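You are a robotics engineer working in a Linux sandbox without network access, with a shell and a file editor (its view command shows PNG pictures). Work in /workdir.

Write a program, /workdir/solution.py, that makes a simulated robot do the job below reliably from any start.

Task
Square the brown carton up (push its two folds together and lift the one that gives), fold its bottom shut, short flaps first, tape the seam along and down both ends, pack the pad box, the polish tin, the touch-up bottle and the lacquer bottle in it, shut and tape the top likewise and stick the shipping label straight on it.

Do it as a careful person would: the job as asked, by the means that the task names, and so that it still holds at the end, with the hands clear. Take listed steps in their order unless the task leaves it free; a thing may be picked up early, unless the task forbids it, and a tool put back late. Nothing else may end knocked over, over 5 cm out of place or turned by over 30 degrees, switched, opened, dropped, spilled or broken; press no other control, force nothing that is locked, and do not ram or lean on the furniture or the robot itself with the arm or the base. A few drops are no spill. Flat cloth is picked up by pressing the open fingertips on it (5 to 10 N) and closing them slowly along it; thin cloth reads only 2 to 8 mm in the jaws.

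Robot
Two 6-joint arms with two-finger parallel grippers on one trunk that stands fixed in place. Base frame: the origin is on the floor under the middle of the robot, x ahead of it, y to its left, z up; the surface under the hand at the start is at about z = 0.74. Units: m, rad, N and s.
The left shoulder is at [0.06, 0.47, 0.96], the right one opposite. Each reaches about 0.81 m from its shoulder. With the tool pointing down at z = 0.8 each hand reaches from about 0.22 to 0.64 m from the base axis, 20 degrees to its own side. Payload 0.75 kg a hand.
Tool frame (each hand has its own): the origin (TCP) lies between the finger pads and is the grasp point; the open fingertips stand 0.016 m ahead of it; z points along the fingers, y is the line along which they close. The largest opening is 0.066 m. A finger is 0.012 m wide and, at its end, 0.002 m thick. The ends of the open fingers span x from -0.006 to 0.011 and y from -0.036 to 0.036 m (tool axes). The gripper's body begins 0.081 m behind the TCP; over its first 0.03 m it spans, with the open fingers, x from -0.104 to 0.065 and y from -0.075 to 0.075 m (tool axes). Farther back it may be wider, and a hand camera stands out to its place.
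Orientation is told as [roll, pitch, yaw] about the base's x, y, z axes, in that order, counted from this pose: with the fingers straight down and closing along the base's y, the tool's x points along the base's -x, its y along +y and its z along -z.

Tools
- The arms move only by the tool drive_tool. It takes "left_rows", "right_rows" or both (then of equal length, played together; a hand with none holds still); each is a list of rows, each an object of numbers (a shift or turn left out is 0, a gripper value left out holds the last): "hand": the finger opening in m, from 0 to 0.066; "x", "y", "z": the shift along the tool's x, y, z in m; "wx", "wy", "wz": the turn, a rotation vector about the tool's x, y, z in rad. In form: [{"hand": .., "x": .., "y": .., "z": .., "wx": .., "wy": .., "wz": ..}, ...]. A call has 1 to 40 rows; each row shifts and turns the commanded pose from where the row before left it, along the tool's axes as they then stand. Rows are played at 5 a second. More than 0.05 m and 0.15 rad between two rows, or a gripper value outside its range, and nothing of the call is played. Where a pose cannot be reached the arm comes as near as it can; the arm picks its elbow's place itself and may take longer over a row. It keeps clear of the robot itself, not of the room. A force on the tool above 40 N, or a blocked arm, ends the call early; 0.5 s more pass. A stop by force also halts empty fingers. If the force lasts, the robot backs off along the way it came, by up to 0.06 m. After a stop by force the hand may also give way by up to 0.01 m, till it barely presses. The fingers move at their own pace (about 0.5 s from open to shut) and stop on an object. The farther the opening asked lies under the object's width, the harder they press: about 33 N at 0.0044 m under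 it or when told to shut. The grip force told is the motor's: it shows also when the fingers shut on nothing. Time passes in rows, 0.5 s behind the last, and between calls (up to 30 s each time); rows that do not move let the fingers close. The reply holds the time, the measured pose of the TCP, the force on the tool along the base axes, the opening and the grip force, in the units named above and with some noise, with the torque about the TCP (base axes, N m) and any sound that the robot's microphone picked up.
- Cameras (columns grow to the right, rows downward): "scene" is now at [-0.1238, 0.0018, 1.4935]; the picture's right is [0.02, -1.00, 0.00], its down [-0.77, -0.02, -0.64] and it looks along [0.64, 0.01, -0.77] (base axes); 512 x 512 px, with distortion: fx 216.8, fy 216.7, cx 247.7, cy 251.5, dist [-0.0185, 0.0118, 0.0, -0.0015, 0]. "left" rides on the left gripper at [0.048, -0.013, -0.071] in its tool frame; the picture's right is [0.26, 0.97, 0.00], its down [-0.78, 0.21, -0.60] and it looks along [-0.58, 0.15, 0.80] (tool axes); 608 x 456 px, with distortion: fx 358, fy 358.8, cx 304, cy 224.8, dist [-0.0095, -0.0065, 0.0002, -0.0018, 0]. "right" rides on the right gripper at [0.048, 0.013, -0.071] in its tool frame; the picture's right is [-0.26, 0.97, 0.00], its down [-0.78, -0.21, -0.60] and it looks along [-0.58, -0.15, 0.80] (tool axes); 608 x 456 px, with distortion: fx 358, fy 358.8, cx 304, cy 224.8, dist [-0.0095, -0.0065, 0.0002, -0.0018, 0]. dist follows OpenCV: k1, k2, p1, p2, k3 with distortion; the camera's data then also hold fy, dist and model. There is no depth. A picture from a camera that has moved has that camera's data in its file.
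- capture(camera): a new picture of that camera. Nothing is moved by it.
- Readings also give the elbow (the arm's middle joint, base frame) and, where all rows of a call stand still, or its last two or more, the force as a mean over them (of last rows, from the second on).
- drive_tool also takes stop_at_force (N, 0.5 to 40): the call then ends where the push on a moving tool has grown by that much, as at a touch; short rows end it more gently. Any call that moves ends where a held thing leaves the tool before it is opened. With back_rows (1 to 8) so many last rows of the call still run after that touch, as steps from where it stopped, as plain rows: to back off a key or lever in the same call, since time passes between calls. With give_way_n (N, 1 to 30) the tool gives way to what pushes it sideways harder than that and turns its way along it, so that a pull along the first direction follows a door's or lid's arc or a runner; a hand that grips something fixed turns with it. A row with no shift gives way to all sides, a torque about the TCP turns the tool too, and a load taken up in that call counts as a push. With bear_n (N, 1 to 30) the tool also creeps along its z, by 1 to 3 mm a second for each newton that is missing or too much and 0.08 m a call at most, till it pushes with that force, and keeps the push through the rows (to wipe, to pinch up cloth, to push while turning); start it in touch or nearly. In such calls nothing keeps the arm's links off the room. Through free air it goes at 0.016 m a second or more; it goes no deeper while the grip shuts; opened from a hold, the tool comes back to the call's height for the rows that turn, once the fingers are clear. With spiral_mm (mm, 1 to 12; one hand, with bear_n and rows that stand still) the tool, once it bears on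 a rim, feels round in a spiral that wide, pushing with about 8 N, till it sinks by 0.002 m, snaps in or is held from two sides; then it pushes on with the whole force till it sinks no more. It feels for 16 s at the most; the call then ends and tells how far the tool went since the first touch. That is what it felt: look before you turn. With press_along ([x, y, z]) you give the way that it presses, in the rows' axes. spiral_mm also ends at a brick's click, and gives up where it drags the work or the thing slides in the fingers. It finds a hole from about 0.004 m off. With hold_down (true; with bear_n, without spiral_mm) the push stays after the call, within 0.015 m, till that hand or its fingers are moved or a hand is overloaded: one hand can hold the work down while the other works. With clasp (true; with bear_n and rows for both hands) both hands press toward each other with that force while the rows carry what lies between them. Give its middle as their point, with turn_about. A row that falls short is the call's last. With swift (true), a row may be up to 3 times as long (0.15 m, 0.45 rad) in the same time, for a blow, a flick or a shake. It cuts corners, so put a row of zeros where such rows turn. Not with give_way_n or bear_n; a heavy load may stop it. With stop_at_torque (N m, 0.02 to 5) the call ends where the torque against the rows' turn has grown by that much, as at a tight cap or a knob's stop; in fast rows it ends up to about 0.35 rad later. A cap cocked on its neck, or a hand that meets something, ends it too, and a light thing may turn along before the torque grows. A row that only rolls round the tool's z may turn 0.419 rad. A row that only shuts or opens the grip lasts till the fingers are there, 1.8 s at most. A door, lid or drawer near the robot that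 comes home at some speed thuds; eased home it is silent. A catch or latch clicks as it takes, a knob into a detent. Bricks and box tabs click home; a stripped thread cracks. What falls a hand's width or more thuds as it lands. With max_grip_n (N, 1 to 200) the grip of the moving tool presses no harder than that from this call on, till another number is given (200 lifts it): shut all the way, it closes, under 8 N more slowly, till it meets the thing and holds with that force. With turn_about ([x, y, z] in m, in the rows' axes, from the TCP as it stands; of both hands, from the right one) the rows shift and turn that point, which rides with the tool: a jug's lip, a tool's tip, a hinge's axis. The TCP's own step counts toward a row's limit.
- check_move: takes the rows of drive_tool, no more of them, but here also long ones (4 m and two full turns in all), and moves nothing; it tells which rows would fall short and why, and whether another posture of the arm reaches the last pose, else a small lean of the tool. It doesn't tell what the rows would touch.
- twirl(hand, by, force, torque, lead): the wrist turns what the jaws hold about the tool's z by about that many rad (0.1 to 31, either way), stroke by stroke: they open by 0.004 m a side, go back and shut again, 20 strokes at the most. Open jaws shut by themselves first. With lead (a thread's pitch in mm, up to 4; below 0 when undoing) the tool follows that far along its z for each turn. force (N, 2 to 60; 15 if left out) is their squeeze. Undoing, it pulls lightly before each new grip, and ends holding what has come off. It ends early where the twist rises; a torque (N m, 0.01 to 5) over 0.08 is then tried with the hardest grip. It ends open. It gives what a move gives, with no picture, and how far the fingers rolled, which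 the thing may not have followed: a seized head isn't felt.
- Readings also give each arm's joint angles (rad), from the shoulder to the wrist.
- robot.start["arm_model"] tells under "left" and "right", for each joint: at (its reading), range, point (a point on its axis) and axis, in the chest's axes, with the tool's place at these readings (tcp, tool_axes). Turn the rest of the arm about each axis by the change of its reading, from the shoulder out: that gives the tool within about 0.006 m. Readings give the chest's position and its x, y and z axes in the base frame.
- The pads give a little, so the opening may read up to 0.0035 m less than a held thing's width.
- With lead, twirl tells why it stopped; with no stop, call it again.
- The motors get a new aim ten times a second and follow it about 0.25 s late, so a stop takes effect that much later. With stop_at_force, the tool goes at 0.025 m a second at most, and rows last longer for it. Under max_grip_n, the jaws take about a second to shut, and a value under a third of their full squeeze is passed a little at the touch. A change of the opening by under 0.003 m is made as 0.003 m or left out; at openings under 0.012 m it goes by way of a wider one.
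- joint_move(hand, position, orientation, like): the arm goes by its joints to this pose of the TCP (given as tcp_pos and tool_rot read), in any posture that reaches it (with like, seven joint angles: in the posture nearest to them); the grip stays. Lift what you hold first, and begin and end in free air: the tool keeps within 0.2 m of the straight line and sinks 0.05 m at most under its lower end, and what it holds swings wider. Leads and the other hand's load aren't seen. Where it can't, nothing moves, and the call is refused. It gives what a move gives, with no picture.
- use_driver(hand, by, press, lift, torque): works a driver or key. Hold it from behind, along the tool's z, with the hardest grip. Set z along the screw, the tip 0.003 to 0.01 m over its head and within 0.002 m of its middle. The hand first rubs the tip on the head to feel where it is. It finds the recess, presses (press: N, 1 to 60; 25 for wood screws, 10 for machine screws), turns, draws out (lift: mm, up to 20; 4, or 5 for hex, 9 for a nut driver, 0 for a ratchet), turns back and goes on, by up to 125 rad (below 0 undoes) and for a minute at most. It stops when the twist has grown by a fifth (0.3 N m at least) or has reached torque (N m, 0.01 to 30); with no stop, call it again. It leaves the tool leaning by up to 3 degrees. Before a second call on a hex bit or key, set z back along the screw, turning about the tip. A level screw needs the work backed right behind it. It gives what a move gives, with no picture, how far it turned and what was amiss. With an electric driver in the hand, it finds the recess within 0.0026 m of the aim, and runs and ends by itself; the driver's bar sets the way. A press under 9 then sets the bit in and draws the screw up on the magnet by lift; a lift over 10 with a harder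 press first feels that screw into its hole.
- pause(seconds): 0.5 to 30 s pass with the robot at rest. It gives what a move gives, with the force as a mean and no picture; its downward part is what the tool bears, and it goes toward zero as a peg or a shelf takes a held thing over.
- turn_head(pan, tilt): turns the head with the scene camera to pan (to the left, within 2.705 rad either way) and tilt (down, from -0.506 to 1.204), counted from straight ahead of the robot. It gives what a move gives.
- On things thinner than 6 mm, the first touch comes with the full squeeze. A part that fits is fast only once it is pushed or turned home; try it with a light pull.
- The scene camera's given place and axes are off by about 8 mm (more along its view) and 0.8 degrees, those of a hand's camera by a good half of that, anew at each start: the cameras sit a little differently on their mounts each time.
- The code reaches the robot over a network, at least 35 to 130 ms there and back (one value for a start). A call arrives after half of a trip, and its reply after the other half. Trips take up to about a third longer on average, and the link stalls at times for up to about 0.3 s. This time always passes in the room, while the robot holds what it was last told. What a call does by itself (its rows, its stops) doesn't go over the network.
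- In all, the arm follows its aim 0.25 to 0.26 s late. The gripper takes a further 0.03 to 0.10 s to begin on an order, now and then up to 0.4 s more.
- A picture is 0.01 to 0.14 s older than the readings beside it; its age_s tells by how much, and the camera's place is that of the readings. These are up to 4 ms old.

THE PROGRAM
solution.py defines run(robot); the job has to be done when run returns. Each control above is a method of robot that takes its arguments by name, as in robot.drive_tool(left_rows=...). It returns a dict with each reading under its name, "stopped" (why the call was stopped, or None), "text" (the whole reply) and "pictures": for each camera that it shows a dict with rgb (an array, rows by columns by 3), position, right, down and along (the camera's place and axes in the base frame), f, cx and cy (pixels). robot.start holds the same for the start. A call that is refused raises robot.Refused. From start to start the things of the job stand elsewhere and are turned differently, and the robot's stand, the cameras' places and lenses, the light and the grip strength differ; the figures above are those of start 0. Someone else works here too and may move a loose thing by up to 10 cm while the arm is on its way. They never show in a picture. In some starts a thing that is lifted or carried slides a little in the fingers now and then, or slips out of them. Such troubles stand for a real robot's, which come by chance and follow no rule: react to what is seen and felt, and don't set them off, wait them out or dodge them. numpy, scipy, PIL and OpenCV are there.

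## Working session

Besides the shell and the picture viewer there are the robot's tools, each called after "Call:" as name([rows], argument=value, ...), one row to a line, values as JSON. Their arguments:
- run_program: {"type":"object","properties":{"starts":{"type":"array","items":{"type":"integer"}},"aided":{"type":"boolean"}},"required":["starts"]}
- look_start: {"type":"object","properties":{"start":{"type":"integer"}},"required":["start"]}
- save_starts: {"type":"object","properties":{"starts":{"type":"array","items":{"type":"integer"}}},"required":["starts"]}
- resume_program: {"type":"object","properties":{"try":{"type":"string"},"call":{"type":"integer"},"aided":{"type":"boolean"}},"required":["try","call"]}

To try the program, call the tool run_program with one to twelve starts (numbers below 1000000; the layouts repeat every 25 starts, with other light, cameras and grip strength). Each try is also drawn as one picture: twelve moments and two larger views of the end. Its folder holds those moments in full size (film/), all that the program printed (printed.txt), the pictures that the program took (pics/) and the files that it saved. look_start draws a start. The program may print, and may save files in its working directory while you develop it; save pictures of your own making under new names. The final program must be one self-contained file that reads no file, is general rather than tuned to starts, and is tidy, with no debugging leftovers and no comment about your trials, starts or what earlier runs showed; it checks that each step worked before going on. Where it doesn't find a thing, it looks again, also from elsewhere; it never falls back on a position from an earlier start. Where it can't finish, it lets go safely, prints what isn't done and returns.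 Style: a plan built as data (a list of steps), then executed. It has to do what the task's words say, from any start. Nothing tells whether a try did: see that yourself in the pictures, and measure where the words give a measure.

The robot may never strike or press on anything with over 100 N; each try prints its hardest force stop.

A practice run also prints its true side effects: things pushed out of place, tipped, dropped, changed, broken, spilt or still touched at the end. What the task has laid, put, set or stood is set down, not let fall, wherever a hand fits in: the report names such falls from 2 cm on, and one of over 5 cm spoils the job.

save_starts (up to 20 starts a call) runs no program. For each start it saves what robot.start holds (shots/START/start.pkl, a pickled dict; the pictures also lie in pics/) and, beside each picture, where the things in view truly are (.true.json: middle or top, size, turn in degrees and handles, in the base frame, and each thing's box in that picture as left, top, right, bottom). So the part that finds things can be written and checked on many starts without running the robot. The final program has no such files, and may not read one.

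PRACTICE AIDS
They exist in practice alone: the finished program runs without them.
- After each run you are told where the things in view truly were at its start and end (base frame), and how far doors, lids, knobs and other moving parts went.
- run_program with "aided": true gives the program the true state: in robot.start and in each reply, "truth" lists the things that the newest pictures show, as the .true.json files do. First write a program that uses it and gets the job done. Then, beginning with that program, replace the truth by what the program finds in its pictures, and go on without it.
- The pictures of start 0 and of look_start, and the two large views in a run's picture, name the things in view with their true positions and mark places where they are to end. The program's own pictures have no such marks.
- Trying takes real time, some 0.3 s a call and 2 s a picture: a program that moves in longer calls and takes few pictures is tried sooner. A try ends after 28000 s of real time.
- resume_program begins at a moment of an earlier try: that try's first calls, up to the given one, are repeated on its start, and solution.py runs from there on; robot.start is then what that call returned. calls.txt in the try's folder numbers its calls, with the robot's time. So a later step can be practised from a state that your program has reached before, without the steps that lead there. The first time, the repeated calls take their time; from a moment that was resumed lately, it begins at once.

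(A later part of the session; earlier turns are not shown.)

Call:
run_program(starts=[0,3,10,18,22,2,5,9,13,16], aided=true)

```text
start 0: the program ran to its end; ended at 746 s after 405 calls; force stops 0; side effects: none; picture: runs/078_start0/film.png
truly, at the start (base frame, m): brown carton middle [0.296, 0.103, 0.742], turned -79.0 degrees; pad box middle [0.515, -0.037, 0.754], turned 75.0 degrees; brown carton inside top [0.252, 0.095, 0.813], turned -79.0 degrees; polish tin middle [0.538, -0.177, 0.753], turned 131.0 degrees; touch-up bottle middle [0.37, -0.224, 0.777], turned 67.0 degrees; lacquer bottle middle [0.519, 0.082, 0.777], turned 141.0 degrees; shipping label middle [0.554, 0.186, 0.815], turned -81.0 degrees; brown carton back wall middle [0.322, -0.035, 0.751], turned to 178.0 degrees (shut 90.0, open 0.0); brown carton back bottom flap middle [0.237, -0.051, 0.751], turned to 0.0 degrees (shut 90.0, open 0.0); brown carton back top flap middle [0.406, -0.018, 0.751], turned to 0.0 degrees (shut 90.0, open 0.0); brown carton left wall middle [0.29, 0.133, 0.748], turned to 2.0 degrees (shut 90.0, open 0.0); brown carton left bottom flap middle [0.209, 0.117, 0.748], turned to 0.0 degrees (shut 90.0, open 0.0); brown carton front top flap middle [0.38, 0.119, 0.742], turned to 0.0 degrees (shut 90.0, open 0.0); brown carton left top flap middle [0.371, 0.148, 0.748], turned to 0.0 degrees (shut 90.0, open 0.0); label feeder middle [0.592, 0.192, 0.777], turned -81.0 degrees
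truly, at the end (base frame, m): brown carton middle [0.289, 0.041, 0.861], turned -120.0 degrees; pad box middle [0.505, -0.609, 0.754], turned 3.0 degrees; brown carton inside top [0.351, 0.004, 0.906], turned -120.0 degrees; polish tin middle [0.411, -0.549, 0.753], turned 87.0 degrees; touch-up bottle middle [0.505, -0.491, 0.777], turned 18.0 degrees; lacquer bottle middle [0.414, -0.671, 0.777], turned 65.0 degrees; shipping label middle [0.554, 0.186, 0.815], turned -81.0 degrees; brown carton front bottom flap middle [0.268, 0.053, 0.938], turned to -44.1 degrees (shut 90.0, open 0.0); brown carton right bottom flap middle [0.318, -0.052, 0.91], turned to 87.6 degrees (shut 90.0, open 0.0); brown carton left bottom flap middle [0.385, 0.062, 0.909], turned to 89.4 degrees (shut 90.0, open 0.0); brown carton right wall middle [0.3, -0.083, 0.861], turned to 90.6 degrees (shut 90.0, open 0.0); brown carton back bottom flap middle [0.434, -0.043, 0.939], turned to -40.5 degrees (shut 90.0, open 0.0); brown carton left wall middle [0.403, 0.093, 0.861], turned to 90.6 degrees (shut 90.0, open 0.0); brown carton back wall middle [0.414, -0.031, 0.861], turned to 89.4 degrees (shut 90.0, open 0.0); brown carton right top flap middle [0.3, -0.083, 0.779], turned to 0.0 degrees (shut 90.0, open 0.0); brown carton front top flap middle [0.289, 0.041, 0.775], turned to 0.0 degrees (shut 90.0, open 0.0)
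truly, parts that move: brown carton back wall turns from 90 (shut) to 0 (open) degrees: 178 at the start, 45 to 178 on the way, 89.4 at the end; brown carton back bottom flap turns from 90 (shut) to 0 (open) degrees: 0 at the start, -74.8 to 0.1 on the way, -40.5 at the end; brown carton back top flap turns from 90 (shut) to 0 (open) degrees: 0 at the start, 0 to 1.6 on the way, 1 at the end; brown carton left wall turns from 90 (shut) to 0 (open) degrees: 2 at the start, 2 to 135 on the way, 90.6 at the end; brown carton left bottom flap turns from 90 (shut) to 0 (open) degrees: 0 at the start, 0 to 147.5 on the way, 89.4 at the end; brown carton front top flap turns from 90 (shut) to 0 (open) degrees: 0 at the start, 0 to 1.3 on the way, 0 at the end; brown carton left top flap turns from 90 (shut) to 0 (open) degrees: 0 at the start, 0 to 0.4 on the way, 0.4 at the end; brown carton front bottom flap turns from 90 (shut) to 0 (open) degrees: 0 at the start, -80.1 to 0.5 on the way, -44.1 at the end
Trying to square the carton up: the carton springs back too far.
Trying to fold the bottom's long flaps: the right hand cannot reach.
Trying to fold the bottom's long flaps: the right hand cannot reach.
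Trying to fold the bottom's long flaps: the right hand cannot reach.
Not done: fold the bottom's long flaps

start 3: the program ran to its end; ended at 749 s after 430 calls; force stops 0; side effects: none; picture: runs/078_start3/film.png
truly, at the start (base frame, m): brown carton middle [0.418, 0.171, 0.742], turned -76.0 degrees; pad box middle [0.621, 0.196, 0.754], turned -136.0 degrees; brown carton inside top [0.374, 0.161, 0.813], turned -76.0 degrees; polish tin middle [0.641, -0.115, 0.753], turned -149.0 degrees; touch-up bottle middle [0.629, 0.121, 0.777], turned 172.0 degrees; lacquer bottle middle [0.724, 0.237, 0.777], turned 172.0 degrees; shipping label middle [0.603, 0.339, 0.815], turned -78.0 degrees; brown carton back bottom flap middle [0.367, 0.015, 0.751], turned to 0.0 degrees (shut 90.0, open 0.0); brown carton back wall middle [0.451, 0.035, 0.751], turned to 178.0 degrees (shut 90.0, open 0.0); brown carton front bottom flap middle [0.334, 0.151, 0.742], turned to 0.0 degrees (shut 90.0, open 0.0); brown carton back top flap middle [0.535, 0.056, 0.751], turned to 0.0 degrees (shut 90.0, open 0.0); brown carton left bottom flap middle [0.331, 0.181, 0.748], turned to 0.0 degrees (shut 90.0, open 0.0); brown carton left wall middle [0.411, 0.201, 0.748], turned to 2.0 degrees (shut 90.0, open 0.0); red tape gun middle [0.432, 0.528, 0.769], turned -3.0 degrees; brown carton left top flap middle [0.491, 0.22, 0.748], turned to 0.0 degrees (shut 90.0, open 0.0); brown carton front top flap middle [0.502, 0.192, 0.742], turned to 0.0 degrees (shut 90.0, open 0.0)
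truly, at the end (base frame, m): brown carton middle [0.288, -0.045, 0.861], turned -88.0 degrees; pad box middle [0.5, -0.614, 0.754], turned 3.0 degrees; brown carton inside top [0.36, -0.042, 0.906], turned -88.0 degrees; polish tin middle [0.5, -0.495, 0.753], turned -136.0 degrees; touch-up bottle middle [0.414, -0.552, 0.777], turned 88.0 degrees; lacquer bottle middle [0.415, -0.675, 0.777], turned 69.0 degrees; shipping label middle [0.603, 0.339, 0.815], turned -78.0 degrees; brown carton right bottom flap middle [0.363, -0.147, 0.944], turned to -0.0 degrees (shut 90.0, open 0.0); brown carton left bottom flap middle [0.356, 0.057, 0.944], turned to 0.1 degrees (shut 90.0, open 0.0); brown carton front bottom flap middle [0.288, -0.045, 0.948], turned to 0.9 degrees (shut 90.0, open 0.0); brown carton back bottom flap middle [0.432, -0.046, 0.948], turned to 0.0 degrees (shut 90.0, open 0.0); brown carton right wall middle [0.364, -0.147, 0.861], turned to 87.2 degrees (shut 90.0, open 0.0); brown carton left wall middle [0.356, 0.057, 0.861], turned to 87.2 degrees (shut 90.0, open 0.0); brown carton back wall middle [0.432, -0.046, 0.861], turned to 92.8 degrees (shut 90.0, open 0.0); brown carton right top flap middle [0.363, -0.147, 0.779], turned to -0.0 degrees (shut 90.0, open 0.0); brown carton left top flap middle [0.356, 0.056, 0.779], turned to 0.3 degrees (shut 90.0, open 0.0)
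truly, parts that move: brown carton back bottom flap turns from 90 (shut) to 0 (open) degrees: 0 at the start, 0 to 0 on the way, 0 at the end; brown carton back wall turns from 90 (shut) to 0 (open) degrees: 178 at the start, 45 to 178 on the way, 92.8 at the end; brown carton front bottom flap turns from 90 (shut) to 0 (open) degrees: 0 at the start, 0 to 1 on the way, 0.9 at the end; brown carton back top flap turns from 90 (shut) to 0 (open) degrees: 0 at the start, 0 to 0 on the way, 0 at the end; brown carton left bottom flap turns from 90 (shut) to 0 (open) degrees: 0 at the start, 0 to 0.1 on the way, 0.1 at the end; brown carton left wall turns from 90 (shut) to 0 (open) degrees: 2 at the start, 2 to 135 on the way, 87.2 at the end; brown carton left top flap turns from 90 (shut) to 0 (open) degrees: 0 at the start, 0 to 0.3 on the way, 0.3 at the end; brown carton front top flap turns from 90 (shut) to 0 (open) degrees: 0 at the start, 0 to 0.3 on the way, 0.3 at the end
Trying to square the carton up: the carton springs back too far.
Trying to stand it up: a hand fell short.
Trying to stand it up: the carton is not as it should be.
Trying to stand it up: the carton is not as it should be.
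Not done: stand it up

start 10: the program ran to its end; ended at 393 s after 243 calls; force stops 0; side effects: none; picture: runs/078_start10/film.png
truly, at the start (base frame, m): pad box middle [0.396, -0.124, 0.754], turned 180.0 degrees; brown carton inside top [0.318, 0.145, 0.813], turned -90.0 degrees; polish tin middle [0.572, 0.136, 0.753], turned -1.0 degrees; touch-up bottle middle [0.575, -0.301, 0.777], turned 51.0 degrees; lacquer bottle middle [0.537, -0.132, 0.777], turned -23.0 degrees; shipping label middle [0.576, 0.24, 0.815], turned -90.0 degrees; brown carton back wall middle [0.363, 0.005, 0.751], turned to 178.0 degrees (shut 90.0, open 0.0); brown carton back bottom flap middle [0.277, 0.005, 0.751], turned to 0.0 degrees (shut 90.0, open 0.0); brown carton back top flap middle [0.449, 0.005, 0.751], turned to 0.0 degrees (shut 90.0, open 0.0); brown carton front bottom flap middle [0.277, 0.145, 0.742], turned to 0.0 degrees (shut 90.0, open 0.0); brown carton left wall middle [0.363, 0.175, 0.748], turned to 2.0 degrees (shut 90.0, open 0.0); brown carton front top flap middle [0.449, 0.145, 0.742], turned to 0.0 degrees (shut 90.0, open 0.0); brown carton left bottom flap middle [0.281, 0.175, 0.748], turned to 0.0 degrees (shut 90.0, open 0.0); brown carton left top flap middle [0.445, 0.175, 0.748], turned to 0.0 degrees (shut 90.0, open 0.0)
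truly, at the end (base frame, m): brown carton middle [0.363, 0.145, 0.742], turned -90.0 degrees; pad box middle [0.499, -0.489, 0.754], turned 19.0 degrees; brown carton inside top [0.318, 0.145, 0.813], turned -90.0 degrees; polish tin middle [0.379, 0.027, 0.765], turned -76.0 degrees; touch-up bottle middle [0.404, -0.55, 0.777], turned 22.0 degrees; lacquer bottle middle [0.495, -0.61, 0.777], turned -70.0 degrees; shipping label middle [0.576, 0.24, 0.815], turned -90.0 degrees; brown carton left bottom flap middle [0.281, 0.175, 0.748], turned to 0.0 degrees (shut 90.0, open 0.0); brown carton left wall middle [0.363, 0.175, 0.748], turned to 2.0 degrees (shut 90.0, open 0.0); brown carton front bottom flap middle [0.277, 0.145, 0.742], turned to 0.0 degrees (shut 90.0, open 0.0); brown carton left top flap middle [0.445, 0.175, 0.748], turned to 0.0 degrees (shut 90.0, open 0.0); brown carton right bottom flap middle [0.281, -0.025, 0.744], turned to -0.0 degrees (shut 90.0, open 0.0); brown carton front top flap middle [0.449, 0.145, 0.742], turned to 0.0 degrees (shut 90.0, open 0.0); brown carton right wall middle [0.363, -0.025, 0.744], turned to 2.0 degrees (shut 90.0, open 0.0); brown carton back bottom flap middle [0.277, 0.005, 0.751], turned to 0.0 degrees (shut 90.0, open 0.0); brown carton back wall middle [0.363, 0.005, 0.751], turned to 178.0 degrees (shut 90.0, open 0.0)
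truly, parts that move: brown carton back wall turns from 90 (shut) to 0 (open) degrees: 178 at the start, 178 to 178 on the way, 178 at the end; brown carton back bottom flap turns from 90 (shut) to 0 (open) degrees: 0 at the start, 0 to 0 on the way, 0 at the end; brown carton back top flap turns from 90 (shut) to 0 (open) degrees: 0 at the start, 0 to 0 on the way, 0 at the end; brown carton front bottom flap turns from 90 (shut) to 0 (open) degrees: 0 at the start, 0 to 0 on the way, 0 at the end; brown carton left wall turns from 90 (shut) to 0 (open) degrees: 2 at the start, 2 to 2 on the way, 2 at the end; brown carton front top flap turns from 90 (shut) to 0 (open) degrees: 0 at the start, 0 to 0 on the way, 0 at the end; brown carton left bottom flap turns from 90 (shut) to 0 (open) degrees: 0 at the start, 0 to 0 on the way, 0 at the end; brown carton left top flap turns from 90 (shut) to 0 (open) degrees: 0 at the start, 0 to 0 on the way, 0 at the end
Trying to set the goods aside: stopped in row 7 (right hand): the held thing left the tool; the commanded pose is now the measured one.
Letting go: the polish tin has slipped out.
Trying to set the goods aside: the polish tin is out of reach.
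Trying to set the goods aside: the polish tin is not to be seen.
Not done: set the goods aside

start 18: the program ran to its end; ended at 1858 s after 995 calls; force stops 1, the hardest at 40 N; side effects: none; picture: runs/078_start18/film.png
truly, at the start (base frame, m): pad box middle [0.356, -0.309, 0.754], turned -85.0 degrees; brown carton inside top [0.258, 0.024, 0.813], turned -77.0 degrees; polish tin middle [0.537, -0.149, 0.753], turned 80.0 degrees; touch-up bottle middle [0.459, -0.228, 0.777], turned 57.0 degrees; lacquer bottle middle [0.53, -0.315, 0.777], turned 167.0 degrees; shipping label middle [0.514, 0.107, 0.815], turned -50.0 degrees; brown carton left top flap middle [0.375, 0.083, 0.748], turned to 0.0 degrees (shut 90.0, open 0.0); brown carton left wall middle [0.295, 0.064, 0.748], turned to 2.0 degrees (shut 90.0, open 0.0); brown carton front top flap middle [0.386, 0.054, 0.742], turned to 0.0 degrees (shut 90.0, open 0.0); brown carton left bottom flap middle [0.214, 0.045, 0.748], turned to 0.0 degrees (shut 90.0, open 0.0); brown carton back top flap middle [0.417, -0.082, 0.751], turned to 0.0 degrees (shut 90.0, open 0.0); brown carton back wall middle [0.333, -0.102, 0.751], turned to 178.0 degrees (shut 90.0, open 0.0); label feeder middle [0.543, 0.131, 0.777], turned -50.0 degrees; brown carton right top flap middle [0.421, -0.112, 0.744], turned to -0.0 degrees (shut 90.0, open 0.0); brown carton back bottom flap middle [0.249, -0.121, 0.751], turned to 0.0 degrees (shut 90.0, open 0.0); red tape gun middle [0.456, 0.33, 0.769], turned 7.0 degrees
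truly, at the end (base frame, m): brown carton middle [0.439, -0.145, 0.792], turned -93.0 degrees; shipping label middle [0.388, -0.144, 0.845], turned 177.0 degrees; brown carton right top flap middle [0.363, -0.211, 0.839], turned to 90.3 degrees (shut 90.0, open 0.0); brown carton right wall middle [0.363, -0.247, 0.792], turned to 87.5 degrees (shut 90.0, open 0.0); brown carton back top flap middle [0.331, -0.146, 0.843], turned to 90.3 degrees (shut 90.0, open 0.0); red tape gun middle [0.456, 0.327, 0.769], turned 6.0 degrees; brown carton front top flap middle [0.404, -0.144, 0.843], turned to 90.4 degrees (shut 90.0, open 0.0); brown carton back wall middle [0.296, -0.145, 0.792], turned to 92.5 degrees (shut 90.0, open 0.0); brown carton left top flap middle [0.372, -0.079, 0.839], turned to 90.8 degrees (shut 90.0, open 0.0)
truly, parts that move: brown carton left top flap turns from 90 (shut) to 0 (open) degrees: 0 at the start, 0 to 148 on the way, 90.8 at the end; brown carton left wall turns from 90 (shut) to 0 (open) degrees: 2 at the start, 2 to 135 on the way, 87.5 at the end; brown carton front top flap turns from 90 (shut) to 0 (open) degrees: 0 at the start, -84.8 to 90.5 on the way, 90.4 at the end; brown carton left bottom flap turns from 90 (shut) to 0 (open) degrees: 0 at the start, 0 to 148.8 on the way, 89.7 at the end; brown carton back top flap turns from 90 (shut) to 0 (open) degrees: 0 at the start, -84.8 to 90.4 on the way, 90.3 at the end; brown carton back wall turns from 90 (shut) to 0 (open) degrees: 178 at the start, 45 to 178 on the way, 92.5 at the end; brown carton right top flap turns from 90 (shut) to 0 (open) degrees: -0 at the start, -0 to 149 on the way, 90.3 at the end; brown carton back bottom flap turns from 90 (shut) to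 0 (open) degrees: 0 at the start, -83.1 to 90.4 on the way, 90 at the end
Trying to square the carton up: the carton springs back too far.
Trying to tape the top: stopped in row 3 (left hand): the force on the tool passed its limit at 40 N (the readings are from after the stop); the commanded pose is now the measured one.
Trying to stick the label on: a hand fell short.
done

start 22: the program ran to its end; ended at 936 s after 518 calls; force stops 0; side effects: none; picture: runs/078_start22/film.png
truly, at the start (base frame, m): brown carton middle [0.363, 0.045, 0.742], turned -90.0 degrees; pad box middle [0.514, -0.321, 0.754], turned 171.0 degrees; brown carton inside top [0.318, 0.045, 0.813], turned -90.0 degrees; polish tin middle [0.651, -0.152, 0.753], turned -68.0 degrees; touch-up bottle middle [0.423, -0.222, 0.777], turned -90.0 degrees; lacquer bottle middle [0.536, -0.017, 0.777], turned 153.0 degrees; shipping label middle [0.576, 0.14, 0.815], turned -90.0 degrees; brown carton left wall middle [0.363, 0.075, 0.748], turned to 2.0 degrees (shut 90.0, open 0.0); brown carton left bottom flap middle [0.281, 0.075, 0.748], turned to 0.0 degrees (shut 90.0, open 0.0); brown carton front bottom flap middle [0.277, 0.045, 0.742], turned to 0.0 degrees (shut 90.0, open 0.0); brown carton left top flap middle [0.445, 0.075, 0.748], turned to 0.0 degrees (shut 90.0, open 0.0); brown carton back bottom flap middle [0.277, -0.095, 0.751], turned to 0.0 degrees (shut 90.0, open 0.0); brown carton back wall middle [0.363, -0.095, 0.751], turned to 178.0 degrees (shut 90.0, open 0.0); brown carton front top flap middle [0.449, 0.045, 0.742], turned to 0.0 degrees (shut 90.0, open 0.0); brown carton back top flap middle [0.449, -0.095, 0.751], turned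 to 0.0 degrees (shut 90.0, open 0.0); red tape gun middle [0.407, 0.284, 0.769], turned 2.0 degrees
truly, at the end (base frame, m): brown carton middle [0.286, 0.044, 0.861], turned -123.0 degrees; pad box middle [0.412, -0.552, 0.754], turned 167.0 degrees; brown carton inside top [0.346, 0.005, 0.906], turned -123.0 degrees; polish tin middle [0.41, -0.672, 0.753], turned -38.0 degrees; touch-up bottle middle [0.499, -0.492, 0.777], turned -122.0 degrees; lacquer bottle middle [0.499, -0.612, 0.777], turned 86.0 degrees; shipping label middle [0.576, 0.14, 0.815], turned -90.0 degrees; brown carton front bottom flap middle [0.265, 0.058, 0.937], turned to -44.8 degrees (shut 90.0, open 0.0); brown carton right bottom flap middle [0.31, -0.049, 0.91], turned to 87.7 degrees (shut 90.0, open 0.0); brown carton left bottom flap middle [0.383, 0.061, 0.909], turned to 88.6 degrees (shut 90.0, open 0.0); brown carton back bottom flap middle [0.429, -0.046, 0.937], turned to -44.9 degrees (shut 90.0, open 0.0); brown carton right wall middle [0.291, -0.079, 0.861], turned to 90.7 degrees (shut 90.0, open 0.0); brown carton left wall middle [0.402, 0.092, 0.861], turned to 90.7 degrees (shut 90.0, open 0.0); brown carton back wall middle [0.407, -0.032, 0.861], turned to 89.3 degrees (shut 90.0, open 0.0); brown carton right top flap middle [0.291, -0.079, 0.779], turned to -0.0 degrees (shut 90.0, open 0.0); brown carton front top flap middle [0.286, 0.044, 0.775], turned to -0.2 degrees (shut 90.0, open 0.0)
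truly, parts that move: brown carton left wall turns from 90 (shut) to 0 (open) degrees: 2 at the start, 2 to 135 on the way, 90.7 at the end; brown carton left bottom flap turns from 90 (shut) to 0 (open) degrees: 0 at the start, 0 to 146.1 on the way, 88.6 at the end; brown carton front bottom flap turns from 90 (shut) to 0 (open) degrees: 0 at the start, -80.9 to 0.8 on the way, -44.8 at the end; brown carton left top flap turns from 90 (shut) to 0 (open) degrees: 0 at the start, 0 to 0.4 on the way, 0.4 at the end; brown carton back bottom flap turns from 90 (shut) to 0 (open) degrees: 0 at the start, -81.6 to 0.1 on the way, -44.9 at the end; brown carton back wall turns from 90 (shut) to 0 (open) degrees: 178 at the start, 45 to 178 on the way, 89.3 at the end; brown carton front top flap turns from 90 (shut) to 0 (open) degrees: 0 at the start, -0.3 to 0.7 on the way, -0.2 at the end; brown carton back top flap turns from 90 (shut) to 0 (open) degrees: 0 at the start, 0 to 1.9 on the way, 1 at the end
Trying to square the carton up: the fold does not give.
Trying to square the carton up: the carton springs back too far.
Trying to stand it up: a hand fell short.
Trying to fold the bottom's long flaps: the right hand cannot reach.
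Trying to fold the bottom's long flaps: the right hand cannot reach.
Trying to fold the bottom's long flaps: the right hand cannot reach.
Not done: fold the bottom's long flaps

start 2: the program ran to its end; ended at 1609 s after 831 calls; force stops 0; side effects: none; picture: runs/078_start2/film.png
truly, at the start (base frame, m): brown carton middle [0.359, 0.084, 0.742], turned -109.0 degrees; pad box middle [0.601, -0.129, 0.754], turned -170.0 degrees; brown carton inside top [0.317, 0.098, 0.813], turned -109.0 degrees; polish tin middle [0.481, -0.236, 0.753], turned 7.0 degrees; touch-up bottle middle [0.594, -0.033, 0.777], turned 13.0 degrees; lacquer bottle middle [0.526, -0.047, 0.777], turned -132.0 degrees; shipping label middle [0.578, 0.234, 0.815], turned -75.0 degrees; brown carton left wall middle [0.369, 0.112, 0.748], turned to 2.0 degrees (shut 90.0, open 0.0); brown carton left bottom flap middle [0.292, 0.139, 0.748], turned to 0.0 degrees (shut 90.0, open 0.0); brown carton left top flap middle [0.447, 0.085, 0.748], turned to 0.0 degrees (shut 90.0, open 0.0); brown carton front bottom flap middle [0.278, 0.112, 0.742], turned to 0.0 degrees (shut 90.0, open 0.0); brown carton back wall middle [0.313, -0.048, 0.751], turned to 178.0 degrees (shut 90.0, open 0.0); brown carton back top flap middle [0.395, -0.077, 0.751], turned to 0.0 degrees (shut 90.0, open 0.0); brown carton front top flap middle [0.441, 0.055, 0.742], turned to 0.0 degrees (shut 90.0, open 0.0); brown carton back bottom flap middle [0.232, -0.02, 0.751], turned to 0.0 degrees (shut 90.0, open 0.0); red tape gun middle [0.415, 0.418, 0.769], turned -5.0 degrees
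truly, at the end (base frame, m): brown carton middle [0.44, -0.067, 0.792], turned -93.0 degrees; shipping label middle [0.391, -0.068, 0.845], turned 178.0 degrees; red tape gun middle [0.413, 0.419, 0.769], turned -5.0 degrees; brown carton right top flap middle [0.365, -0.132, 0.838], turned to 92.1 degrees (shut 90.0, open 0.0); brown carton right wall middle [0.364, -0.167, 0.792], turned to 88.6 degrees (shut 90.0, open 0.0); brown carton back top flap middle [0.332, -0.066, 0.843], turned to 90.4 degrees (shut 90.0, open 0.0); brown carton front top flap middle [0.404, -0.065, 0.843], turned to 90.5 degrees (shut 90.0, open 0.0); brown carton back wall middle [0.296, -0.064, 0.792], turned to 91.4 degrees (shut 90.0, open 0.0)
truly, parts that move: brown carton left wall turns from 90 (shut) to 0 (open) degrees: 2 at the start, 2 to 135 on the way, 88.6 at the end; brown carton left bottom flap turns from 90 (shut) to 0 (open) degrees: 0 at the start, 0 to 148.9 on the way, 89.7 at the end; brown carton left top flap turns from 90 (shut) to 0 (open) degrees: 0 at the start, 0 to 148.5 on the way, 93.6 at the end; brown carton front bottom flap turns from 90 (shut) to 0 (open) degrees: 0 at the start, -85.6 to 90.4 on the way, 90 at the end; brown carton back wall turns from 90 (shut) to 0 (open) degrees: 178 at the start, 45 to 178 on the way, 91.4 at the end; brown carton back top flap turns from 90 (shut) to 0 (open) degrees: 0 at the start, -82.2 to 90.5 on the way, 90.4 at the end; brown carton front top flap turns from 90 (shut) to 0 (open) degrees: 0 at the start, -88.6 to 90.7 on the way, 90.5 at the end; brown carton back bottom flap turns from 90 (shut) to 0 (open) degrees: 0 at the start, -88.6 to 90.6 on the way, 90 at the end
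done

start 5: the program ran to its end; ended at 1905 s after 1034 calls; force stops 0; side effects: parcel label is still touched; picture: runs/078_start5/film.png
truly, at the start (base frame, m): brown carton middle [0.362, 0.088, 0.742], turned -111.0 degrees; pad box middle [0.567, 0.01, 0.754], turned -117.0 degrees; brown carton inside top [0.32, 0.104, 0.813], turned -111.0 degrees; polish tin middle [0.484, -0.112, 0.753], turned -166.0 degrees; touch-up bottle middle [0.558, 0.118, 0.777], turned 62.0 degrees; lacquer bottle middle [0.498, -0.198, 0.777], turned -92.0 degrees; shipping label middle [0.544, 0.239, 0.815], turned -92.0 degrees; brown carton back wall middle [0.312, -0.042, 0.751], turned to 178.0 degrees (shut 90.0, open 0.0); brown carton back top flap middle [0.393, -0.073, 0.751], turned to 0.0 degrees (shut 90.0, open 0.0); brown carton back bottom flap middle [0.231, -0.011, 0.751], turned to 0.0 degrees (shut 90.0, open 0.0); brown carton front top flap middle [0.443, 0.057, 0.742], turned to 0.0 degrees (shut 90.0, open 0.0); brown carton left wall middle [0.373, 0.116, 0.748], turned to 2.0 degrees (shut 90.0, open 0.0); brown carton left top flap middle [0.45, 0.087, 0.748], turned to 0.0 degrees (shut 90.0, open 0.0); brown carton left bottom flap middle [0.296, 0.146, 0.748], turned to 0.0 degrees (shut 90.0, open 0.0); brown carton front bottom flap middle [0.281, 0.119, 0.742], turned to 0.0 degrees (shut 90.0, open 0.0); red tape gun middle [0.407, 0.384, 0.769], turned 2.0 degrees
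truly, at the end (base frame, m): brown carton middle [0.433, -0.068, 0.792], turned -93.0 degrees; shipping label middle [0.66, 0.279, 0.925], turned -89.0 degrees; label feeder middle [0.582, 0.237, 0.777], turned -92.0 degrees; brown carton right top flap middle [0.357, -0.132, 0.838], turned to 91.4 degrees (shut 90.0, open 0.0); carton leaflet middle [0.805, 0.106, 0.873], turned -98.0 degrees; brown carton back top flap middle [0.325, -0.067, 0.843], turned to 90.4 degrees (shut 90.0, open 0.0); brown carton front top flap middle [0.398, -0.066, 0.843], turned to 90.5 degrees (shut 90.0, open 0.0); brown carton right wall middle [0.356, -0.168, 0.792], turned to 88.1 degrees (shut 90.0, open 0.0); brown carton back wall middle [0.29, -0.065, 0.792], turned to 91.9 degrees (shut 90.0, open 0.0); brown carton left top flap middle [0.366, 0.0, 0.837], turned to 92.9 degrees (shut 90.0, open 0.0); red tape gun middle [0.397, 0.377, 0.769], turned 2.0 degrees; brown carton left wall middle [0.367, 0.035, 0.792], turned to 88.1 degrees (shut 90.0, open 0.0); light switch rocker middle [0.984, 0.2, 1.193], turned to 7.0 degrees (shut -7.0, open 7.0)
truly, parts that move: brown carton back wall turns from 90 (shut) to 0 (open) degrees: 178 at the start, 45.9 to 178 on the way, 91.9 at the end; brown carton back top flap turns from 90 (shut) to 0 (open) degrees: 0 at the start, -85.1 to 90.4 on the way, 90.4 at the end; brown carton back bottom flap turns from 90 (shut) to 0 (open) degrees: 0 at the start, -87.3 to 90.5 on the way, 90 at the end; brown carton front top flap turns from 90 (shut) to 0 (open) degrees: 0 at the start, -87 to 90.6 on the way, 90.5 at the end; brown carton left wall turns from 90 (shut) to 0 (open) degrees: 2 at the start, 2 to 134.1 on the way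, 88.1 at the end; brown carton left top flap turns from 90 (shut) to 0 (open) degrees: 0 at the start, 0 to 149.1 on the way, 92.9 at the end; brown carton left bottom flap turns from 90 (shut) to 0 (open) degrees: 0 at the start, 0 to 148.3 on the way, 89.7 at the end; brown carton front bottom flap turns from 90 (shut) to 0 (open) degrees: 0 at the start, -85 to 90.4 on the way, 90 at the end
Trying to square the carton up: the carton springs back too far.
Trying to stick the label on: a hand fell short.
Trying to stick the label on: the label is not to be seen.
Trying to stick the label on: the label is not to be seen.
Not done: stick the label on

start 9: the program ran to its end; ended at 716 s after 419 calls; force stops 1, the hardest at 44 N; side effects: none; picture: runs/078_start9/film.png
truly, at the start (base frame, m): brown carton middle [0.363, 0.045, 0.742], turned -90.0 degrees; pad box middle [0.415, -0.254, 0.754], turned -169.0 degrees; brown carton inside top [0.318, 0.045, 0.813], turned -90.0 degrees; polish tin middle [0.618, -0.268, 0.753], turned -21.0 degrees; touch-up bottle middle [0.598, -0.117, 0.777], turned -132.0 degrees; lacquer bottle middle [0.521, -0.298, 0.777], turned 28.0 degrees; shipping label middle [0.576, 0.14, 0.815], turned -90.0 degrees; brown carton back wall middle [0.363, -0.095, 0.751], turned to 178.0 degrees (shut 90.0, open 0.0); brown carton back bottom flap middle [0.277, -0.095, 0.751], turned to 0.0 degrees (shut 90.0, open 0.0); brown carton back top flap middle [0.449, -0.095, 0.751], turned to 0.0 degrees (shut 90.0, open 0.0); brown carton left bottom flap middle [0.281, 0.075, 0.748], turned to 0.0 degrees (shut 90.0, open 0.0); brown carton front bottom flap middle [0.277, 0.045, 0.742], turned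 to 0.0 degrees (shut 90.0, open 0.0); brown carton left wall middle [0.363, 0.075, 0.748], turned to 2.0 degrees (shut 90.0, open 0.0); brown carton left top flap middle [0.445, 0.075, 0.748], turned to 0.0 degrees (shut 90.0, open 0.0); brown carton front top flap middle [0.449, 0.045, 0.742], turned to 0.0 degrees (shut 90.0, open 0.0); red tape gun middle [0.407, 0.284, 0.769], turned 2.0 degrees
truly, at the end (base frame, m): brown carton middle [0.374, 0.086, 0.742], turned -94.0 degrees; pad box middle [0.499, -0.49, 0.754], turned 177.0 degrees; brown carton inside top [0.329, 0.089, 0.814], turned -94.0 degrees; polish tin middle [0.493, -0.609, 0.753], turned -38.0 degrees; touch-up bottle middle [0.406, -0.668, 0.777], turned 170.0 degrees; lacquer bottle middle [0.406, -0.549, 0.777], turned 1.0 degrees; shipping label middle [0.576, 0.14, 0.815], turned -90.0 degrees; brown carton left wall middle [0.376, 0.128, 0.783], turned to 32.4 degrees (shut 90.0, open 0.0); brown carton back wall middle [0.366, -0.032, 0.821], turned to 147.6 degrees (shut 90.0, open 0.0); brown carton left bottom flap middle [0.294, 0.133, 0.783], turned to 0.1 degrees (shut 90.0, open 0.0); brown carton left top flap middle [0.458, 0.122, 0.783], turned to 0.5 degrees (shut 90.0, open 0.0); brown carton back bottom flap middle [0.28, -0.027, 0.821], turned to 0.0 degrees (shut 90.0, open 0.0); red tape gun middle [0.407, 0.284, 0.769], turned 2.0 degrees; brown carton back top flap middle [0.452, -0.038, 0.821], turned to 0.1 degrees (shut 90.0, open 0.0); brown carton right bottom flap middle [0.281, -0.069, 0.78], turned to -0.0 degrees (shut 90.0, open 0.0); brown carton right top flap middle [0.446, -0.079, 0.779], turned to -0.1 degrees (shut 90.0, open 0.0)
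truly, parts that move: brown carton back wall turns from 90 (shut) to 0 (open) degrees: 178 at the start, 97.3 to 178 on the way, 147.6 at the end; brown carton back bottom flap turns from 90 (shut) to 0 (open) degrees: 0 at the start, 0 to 0 on the way, 0 at the end; brown carton back top flap turns from 90 (shut) to 0 (open) degrees: 0 at the start, 0 to 0.1 on the way, 0.1 at the end; brown carton left bottom flap turns from 90 (shut) to 0 (open) degrees: 0 at the start, 0 to 0.1 on the way, 0.1 at the end; brown carton front bottom flap turns from 90 (shut) to 0 (open) degrees: 0 at the start, 0 to 0.4 on the way, 0.4 at the end; brown carton left wall turns from 90 (shut) to 0 (open) degrees: 2 at the start, 2 to 82.7 on the way, 32.4 at the end; brown carton left top flap turns from 90 (shut) to 0 (open) degrees: 0 at the start, 0 to 0.5 on the way, 0.5 at the end; brown carton front top flap turns from 90 (shut) to 0 (open) degrees: 0 at the start, 0 to 1 on the way, 1 at the end
Trying to square the carton up: the carton springs back too far.
Trying to square the carton up: the carton springs back too far.
Trying to square the carton up: stopped in row 15 (left hand): the force on the tool passed its limit at 44 N (the readings are from after the stop); the commanded pose is now the measured one.
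Not done: square the carton up

start 13: the program ran to its end; ended at 978 s after 516 calls; force stops 0; side effects: none; picture: runs/078_start13/film.png
truly, at the start (base frame, m): pad box middle [0.365, -0.251, 0.754], turned 100.0 degrees; brown carton inside top [0.337, 0.227, 0.813], turned -93.0 degrees; polish tin middle [0.429, -0.125, 0.753], turned -12.0 degrees; touch-up bottle middle [0.549, 0.132, 0.777], turned -47.0 degrees; lacquer bottle middle [0.581, -0.073, 0.777], turned 48.0 degrees; shipping label middle [0.569, 0.239, 0.815], turned -88.0 degrees; brown carton left wall middle [0.383, 0.255, 0.748], turned to 2.0 degrees (shut 90.0, open 0.0); brown carton right wall middle [0.374, 0.054, 0.744], turned to 2.0 degrees (shut 90.0, open 0.0); brown carton back wall middle [0.375, 0.085, 0.751], turned to 178.0 degrees (shut 90.0, open 0.0); brown carton left top flap middle [0.466, 0.251, 0.748], turned to 0.0 degrees (shut 90.0, open 0.0); brown carton left bottom flap middle [0.301, 0.259, 0.748], turned to 0.0 degrees (shut 90.0, open 0.0); brown carton back bottom flap middle [0.289, 0.089, 0.751], turned to 0.0 degrees (shut 90.0, open 0.0); brown carton right top flap middle [0.456, 0.051, 0.744], turned to -0.0 degrees (shut 90.0, open 0.0); brown carton front top flap middle [0.468, 0.22, 0.742], turned to 0.0 degrees (shut 90.0, open 0.0); brown carton front bottom flap middle [0.296, 0.229, 0.742], turned to 0.0 degrees (shut 90.0, open 0.0); brown carton back top flap middle [0.461, 0.081, 0.751], turned to 0.0 degrees (shut 90.0, open 0.0)
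truly, at the end (base frame, m): brown carton middle [0.289, 0.045, 0.861], turned -123.0 degrees; pad box middle [0.506, -0.49, 0.754], turned -2.0 degrees; brown carton inside top [0.35, 0.006, 0.906], turned -123.0 degrees; polish tin middle [0.423, -0.551, 0.753], turned -70.0 degrees; touch-up bottle middle [0.415, -0.671, 0.777], turned -91.0 degrees; lacquer bottle middle [0.505, -0.61, 0.777], turned -1.0 degrees; shipping label middle [0.569, 0.239, 0.815], turned -88.0 degrees; brown carton front bottom flap middle [0.267, 0.059, 0.936], turned to -47.4 degrees (shut 90.0, open 0.0); brown carton right bottom flap middle [0.314, -0.049, 0.91], turned to 87.3 degrees (shut 90.0, open 0.0); brown carton left bottom flap middle [0.387, 0.062, 0.908], turned to 89.9 degrees (shut 90.0, open 0.0); brown carton back bottom flap middle [0.431, -0.044, 0.939], turned to -41.4 degrees (shut 90.0, open 0.0); brown carton right wall middle [0.295, -0.079, 0.861], turned to 90.8 degrees (shut 90.0, open 0.0); brown carton left wall middle [0.405, 0.092, 0.861], turned to 90.8 degrees (shut 90.0, open 0.0); brown carton back wall middle [0.411, -0.031, 0.861], turned to 89.2 degrees (shut 90.0, open 0.0); brown carton right top flap middle [0.295, -0.079, 0.779], turned to 0.1 degrees (shut 90.0, open 0.0); brown carton front top flap middle [0.289, 0.044, 0.775], turned to 0.3 degrees (shut 90.0, open 0.0)
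truly, parts that move: brown carton left wall turns from 90 (shut) to 0 (open) degrees: 2 at the start, 2 to 135 on the way, 90.8 at the end; brown carton right wall turns from 90 (shut) to 0 (open) degrees: 2 at the start, 2 to 135 on the way, 90.8 at the end; brown carton back wall turns from 90 (shut) to 0 (open) degrees: 178 at the start, 45 to 178 on the way, 89.2 at the end; brown carton left top flap turns from 90 (shut) to 0 (open) degrees: 0 at the start, 0 to 0.4 on the way, 0.3 at the end; brown carton left bottom flap turns from 90 (shut) to 0 (open) degrees: 0 at the start, 0 to 148.1 on the way, 89.9 at the end; brown carton back bottom flap turns from 90 (shut) to 0 (open) degrees: 0 at the start, -75.8 to 0.2 on the way, -41.4 at the end; brown carton right top flap turns from 90 (shut) to 0 (open) degrees: -0 at the start, -0 to 0.1 on the way, 0.1 at the end; brown carton front top flap turns from 90 (shut) to 0 (open) degrees: 0 at the start, 0 to 1.2 on the way, 0.3 at the end
Trying to square the carton up: the fold does not give.
Trying to square the carton up: the carton springs back too far.
Trying to stand it up: a hand fell short.
Trying to stand it up: a hand fell short.
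Trying to fold the bottom's long flaps: the right hand cannot reach.
Trying to fold the bottom's long flaps: the right hand cannot reach.
Trying to fold the bottom's long flaps: the right hand cannot reach.
Not done: fold the bottom's long flaps

start 16: the program ran to its end; ended at 408 s after 254 calls; force stops 0; side effects: none; picture: runs/078_start16/film.png
truly, at the start (base frame, m): pad box middle [0.533, -0.127, 0.754], turned -103.0 degrees; brown carton inside top [0.318, 0.195, 0.813], turned -90.0 degrees; polish tin middle [0.664, 0.154, 0.753], turned 105.0 degrees; touch-up bottle middle [0.617, -0.08, 0.777], turned 116.0 degrees; lacquer bottle middle [0.557, 0.029, 0.777], turned 126.0 degrees; shipping label middle [0.576, 0.29, 0.815], turned -90.0 degrees; brown carton left wall middle [0.363, 0.225, 0.748], turned to 2.0 degrees (shut 90.0, open 0.0); brown carton left top flap middle [0.445, 0.225, 0.748], turned to 0.0 degrees (shut 90.0, open 0.0); brown carton left bottom flap middle [0.28, 0.225, 0.748], turned to 0.0 degrees (shut 90.0, open 0.0); brown carton front top flap middle [0.449, 0.195, 0.742], turned to 0.0 degrees (shut 90.0, open 0.0); brown carton front bottom flap middle [0.277, 0.195, 0.742], turned to 0.0 degrees (shut 90.0, open 0.0); red tape gun middle [0.406, 0.434, 0.769], turned 2.0 degrees; brown carton back wall middle [0.363, 0.055, 0.751], turned to 178.0 degrees (shut 90.0, open 0.0); brown carton back top flap middle [0.449, 0.055, 0.751], turned to 0.0 degrees (shut 90.0, open 0.0); brown carton back bottom flap middle [0.277, 0.055, 0.751], turned to 0.0 degrees (shut 90.0, open 0.0); label feeder middle [0.614, 0.29, 0.777], turned -90.0 degrees
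truly, at the end (base frame, m): pad box middle [0.498, -0.495, 0.754], turned 176.0 degrees; brown carton inside top [0.318, 0.195, 0.813], turned -90.0 degrees; polish tin middle [0.385, 0.071, 0.765], turned 60.0 degrees; touch-up bottle middle [0.403, -0.554, 0.777], turned 132.0 degrees; lacquer bottle middle [0.491, -0.613, 0.777], turned 147.0 degrees; shipping label middle [0.576, 0.29, 0.815], turned -90.0 degrees; brown carton left bottom flap middle [0.28, 0.225, 0.748], turned to 0.0 degrees (shut 90.0, open 0.0); brown carton front bottom flap middle [0.277, 0.195, 0.742], turned to 0.0 degrees (shut 90.0, open 0.0); brown carton left wall middle [0.363, 0.225, 0.748], turned to 2.0 degrees (shut 90.0, open 0.0); brown carton back bottom flap middle [0.277, 0.055, 0.751], turned to 0.0 degrees (shut 90.0, open 0.0); brown carton back wall middle [0.363, 0.055, 0.751], turned to 178.0 degrees (shut 90.0, open 0.0); brown carton left top flap middle [0.445, 0.225, 0.748], turned to 0.0 degrees (shut 90.0, open 0.0); brown carton front top flap middle [0.449, 0.195, 0.742], turned to 0.0 degrees (shut 90.0, open 0.0); brown carton right bottom flap middle [0.281, 0.025, 0.744], turned to -0.0 degrees (shut 90.0, open 0.0); brown carton right wall middle [0.363, 0.025, 0.744], turned to 2.0 degrees (shut 90.0, open 0.0); brown carton back top flap middle [0.449, 0.055, 0.751], turned to 0.0 degrees (shut 90.0, open 0.0)
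truly, parts that move: brown carton left wall turns from 90 (shut) to 0 (open) degrees: 2 at the start, 2 to 2 on the way, 2 at the end; brown carton left top flap turns from 90 (shut) to 0 (open) degrees: 0 at the start, 0 to 0 on the way, 0 at the end; brown carton left bottom flap turns from 90 (shut) to 0 (open) degrees: 0 at the start, 0 to 0 on the way, 0 at the end; brown carton front top flap turns from 90 (shut) to 0 (open) degrees: 0 at the start, 0 to 0 on the way, 0 at the end; brown carton front bottom flap turns from 90 (shut) to 0 (open) degrees: 0 at the start, 0 to 0 on the way, 0 at the end; brown carton back wall turns from 90 (shut) to 0 (open) degrees: 178 at the start, 178 to 178 on the way, 178 at the end; brown carton back top flap turns from 90 (shut) to 0 (open) degrees: 0 at the start, 0 to 0 on the way, 0 at the end; brown carton back bottom flap turns from 90 (shut) to 0 (open) degrees: 0 at the start, 0 to 0 on the way, 0 at the end
Trying to set the goods aside: the polish tin is not where it was.
Trying to set the goods aside: the polish tin is not to be seen.
Trying to set the goods aside: the polish tin is not to be seen.
Not done: set the goods aside
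```

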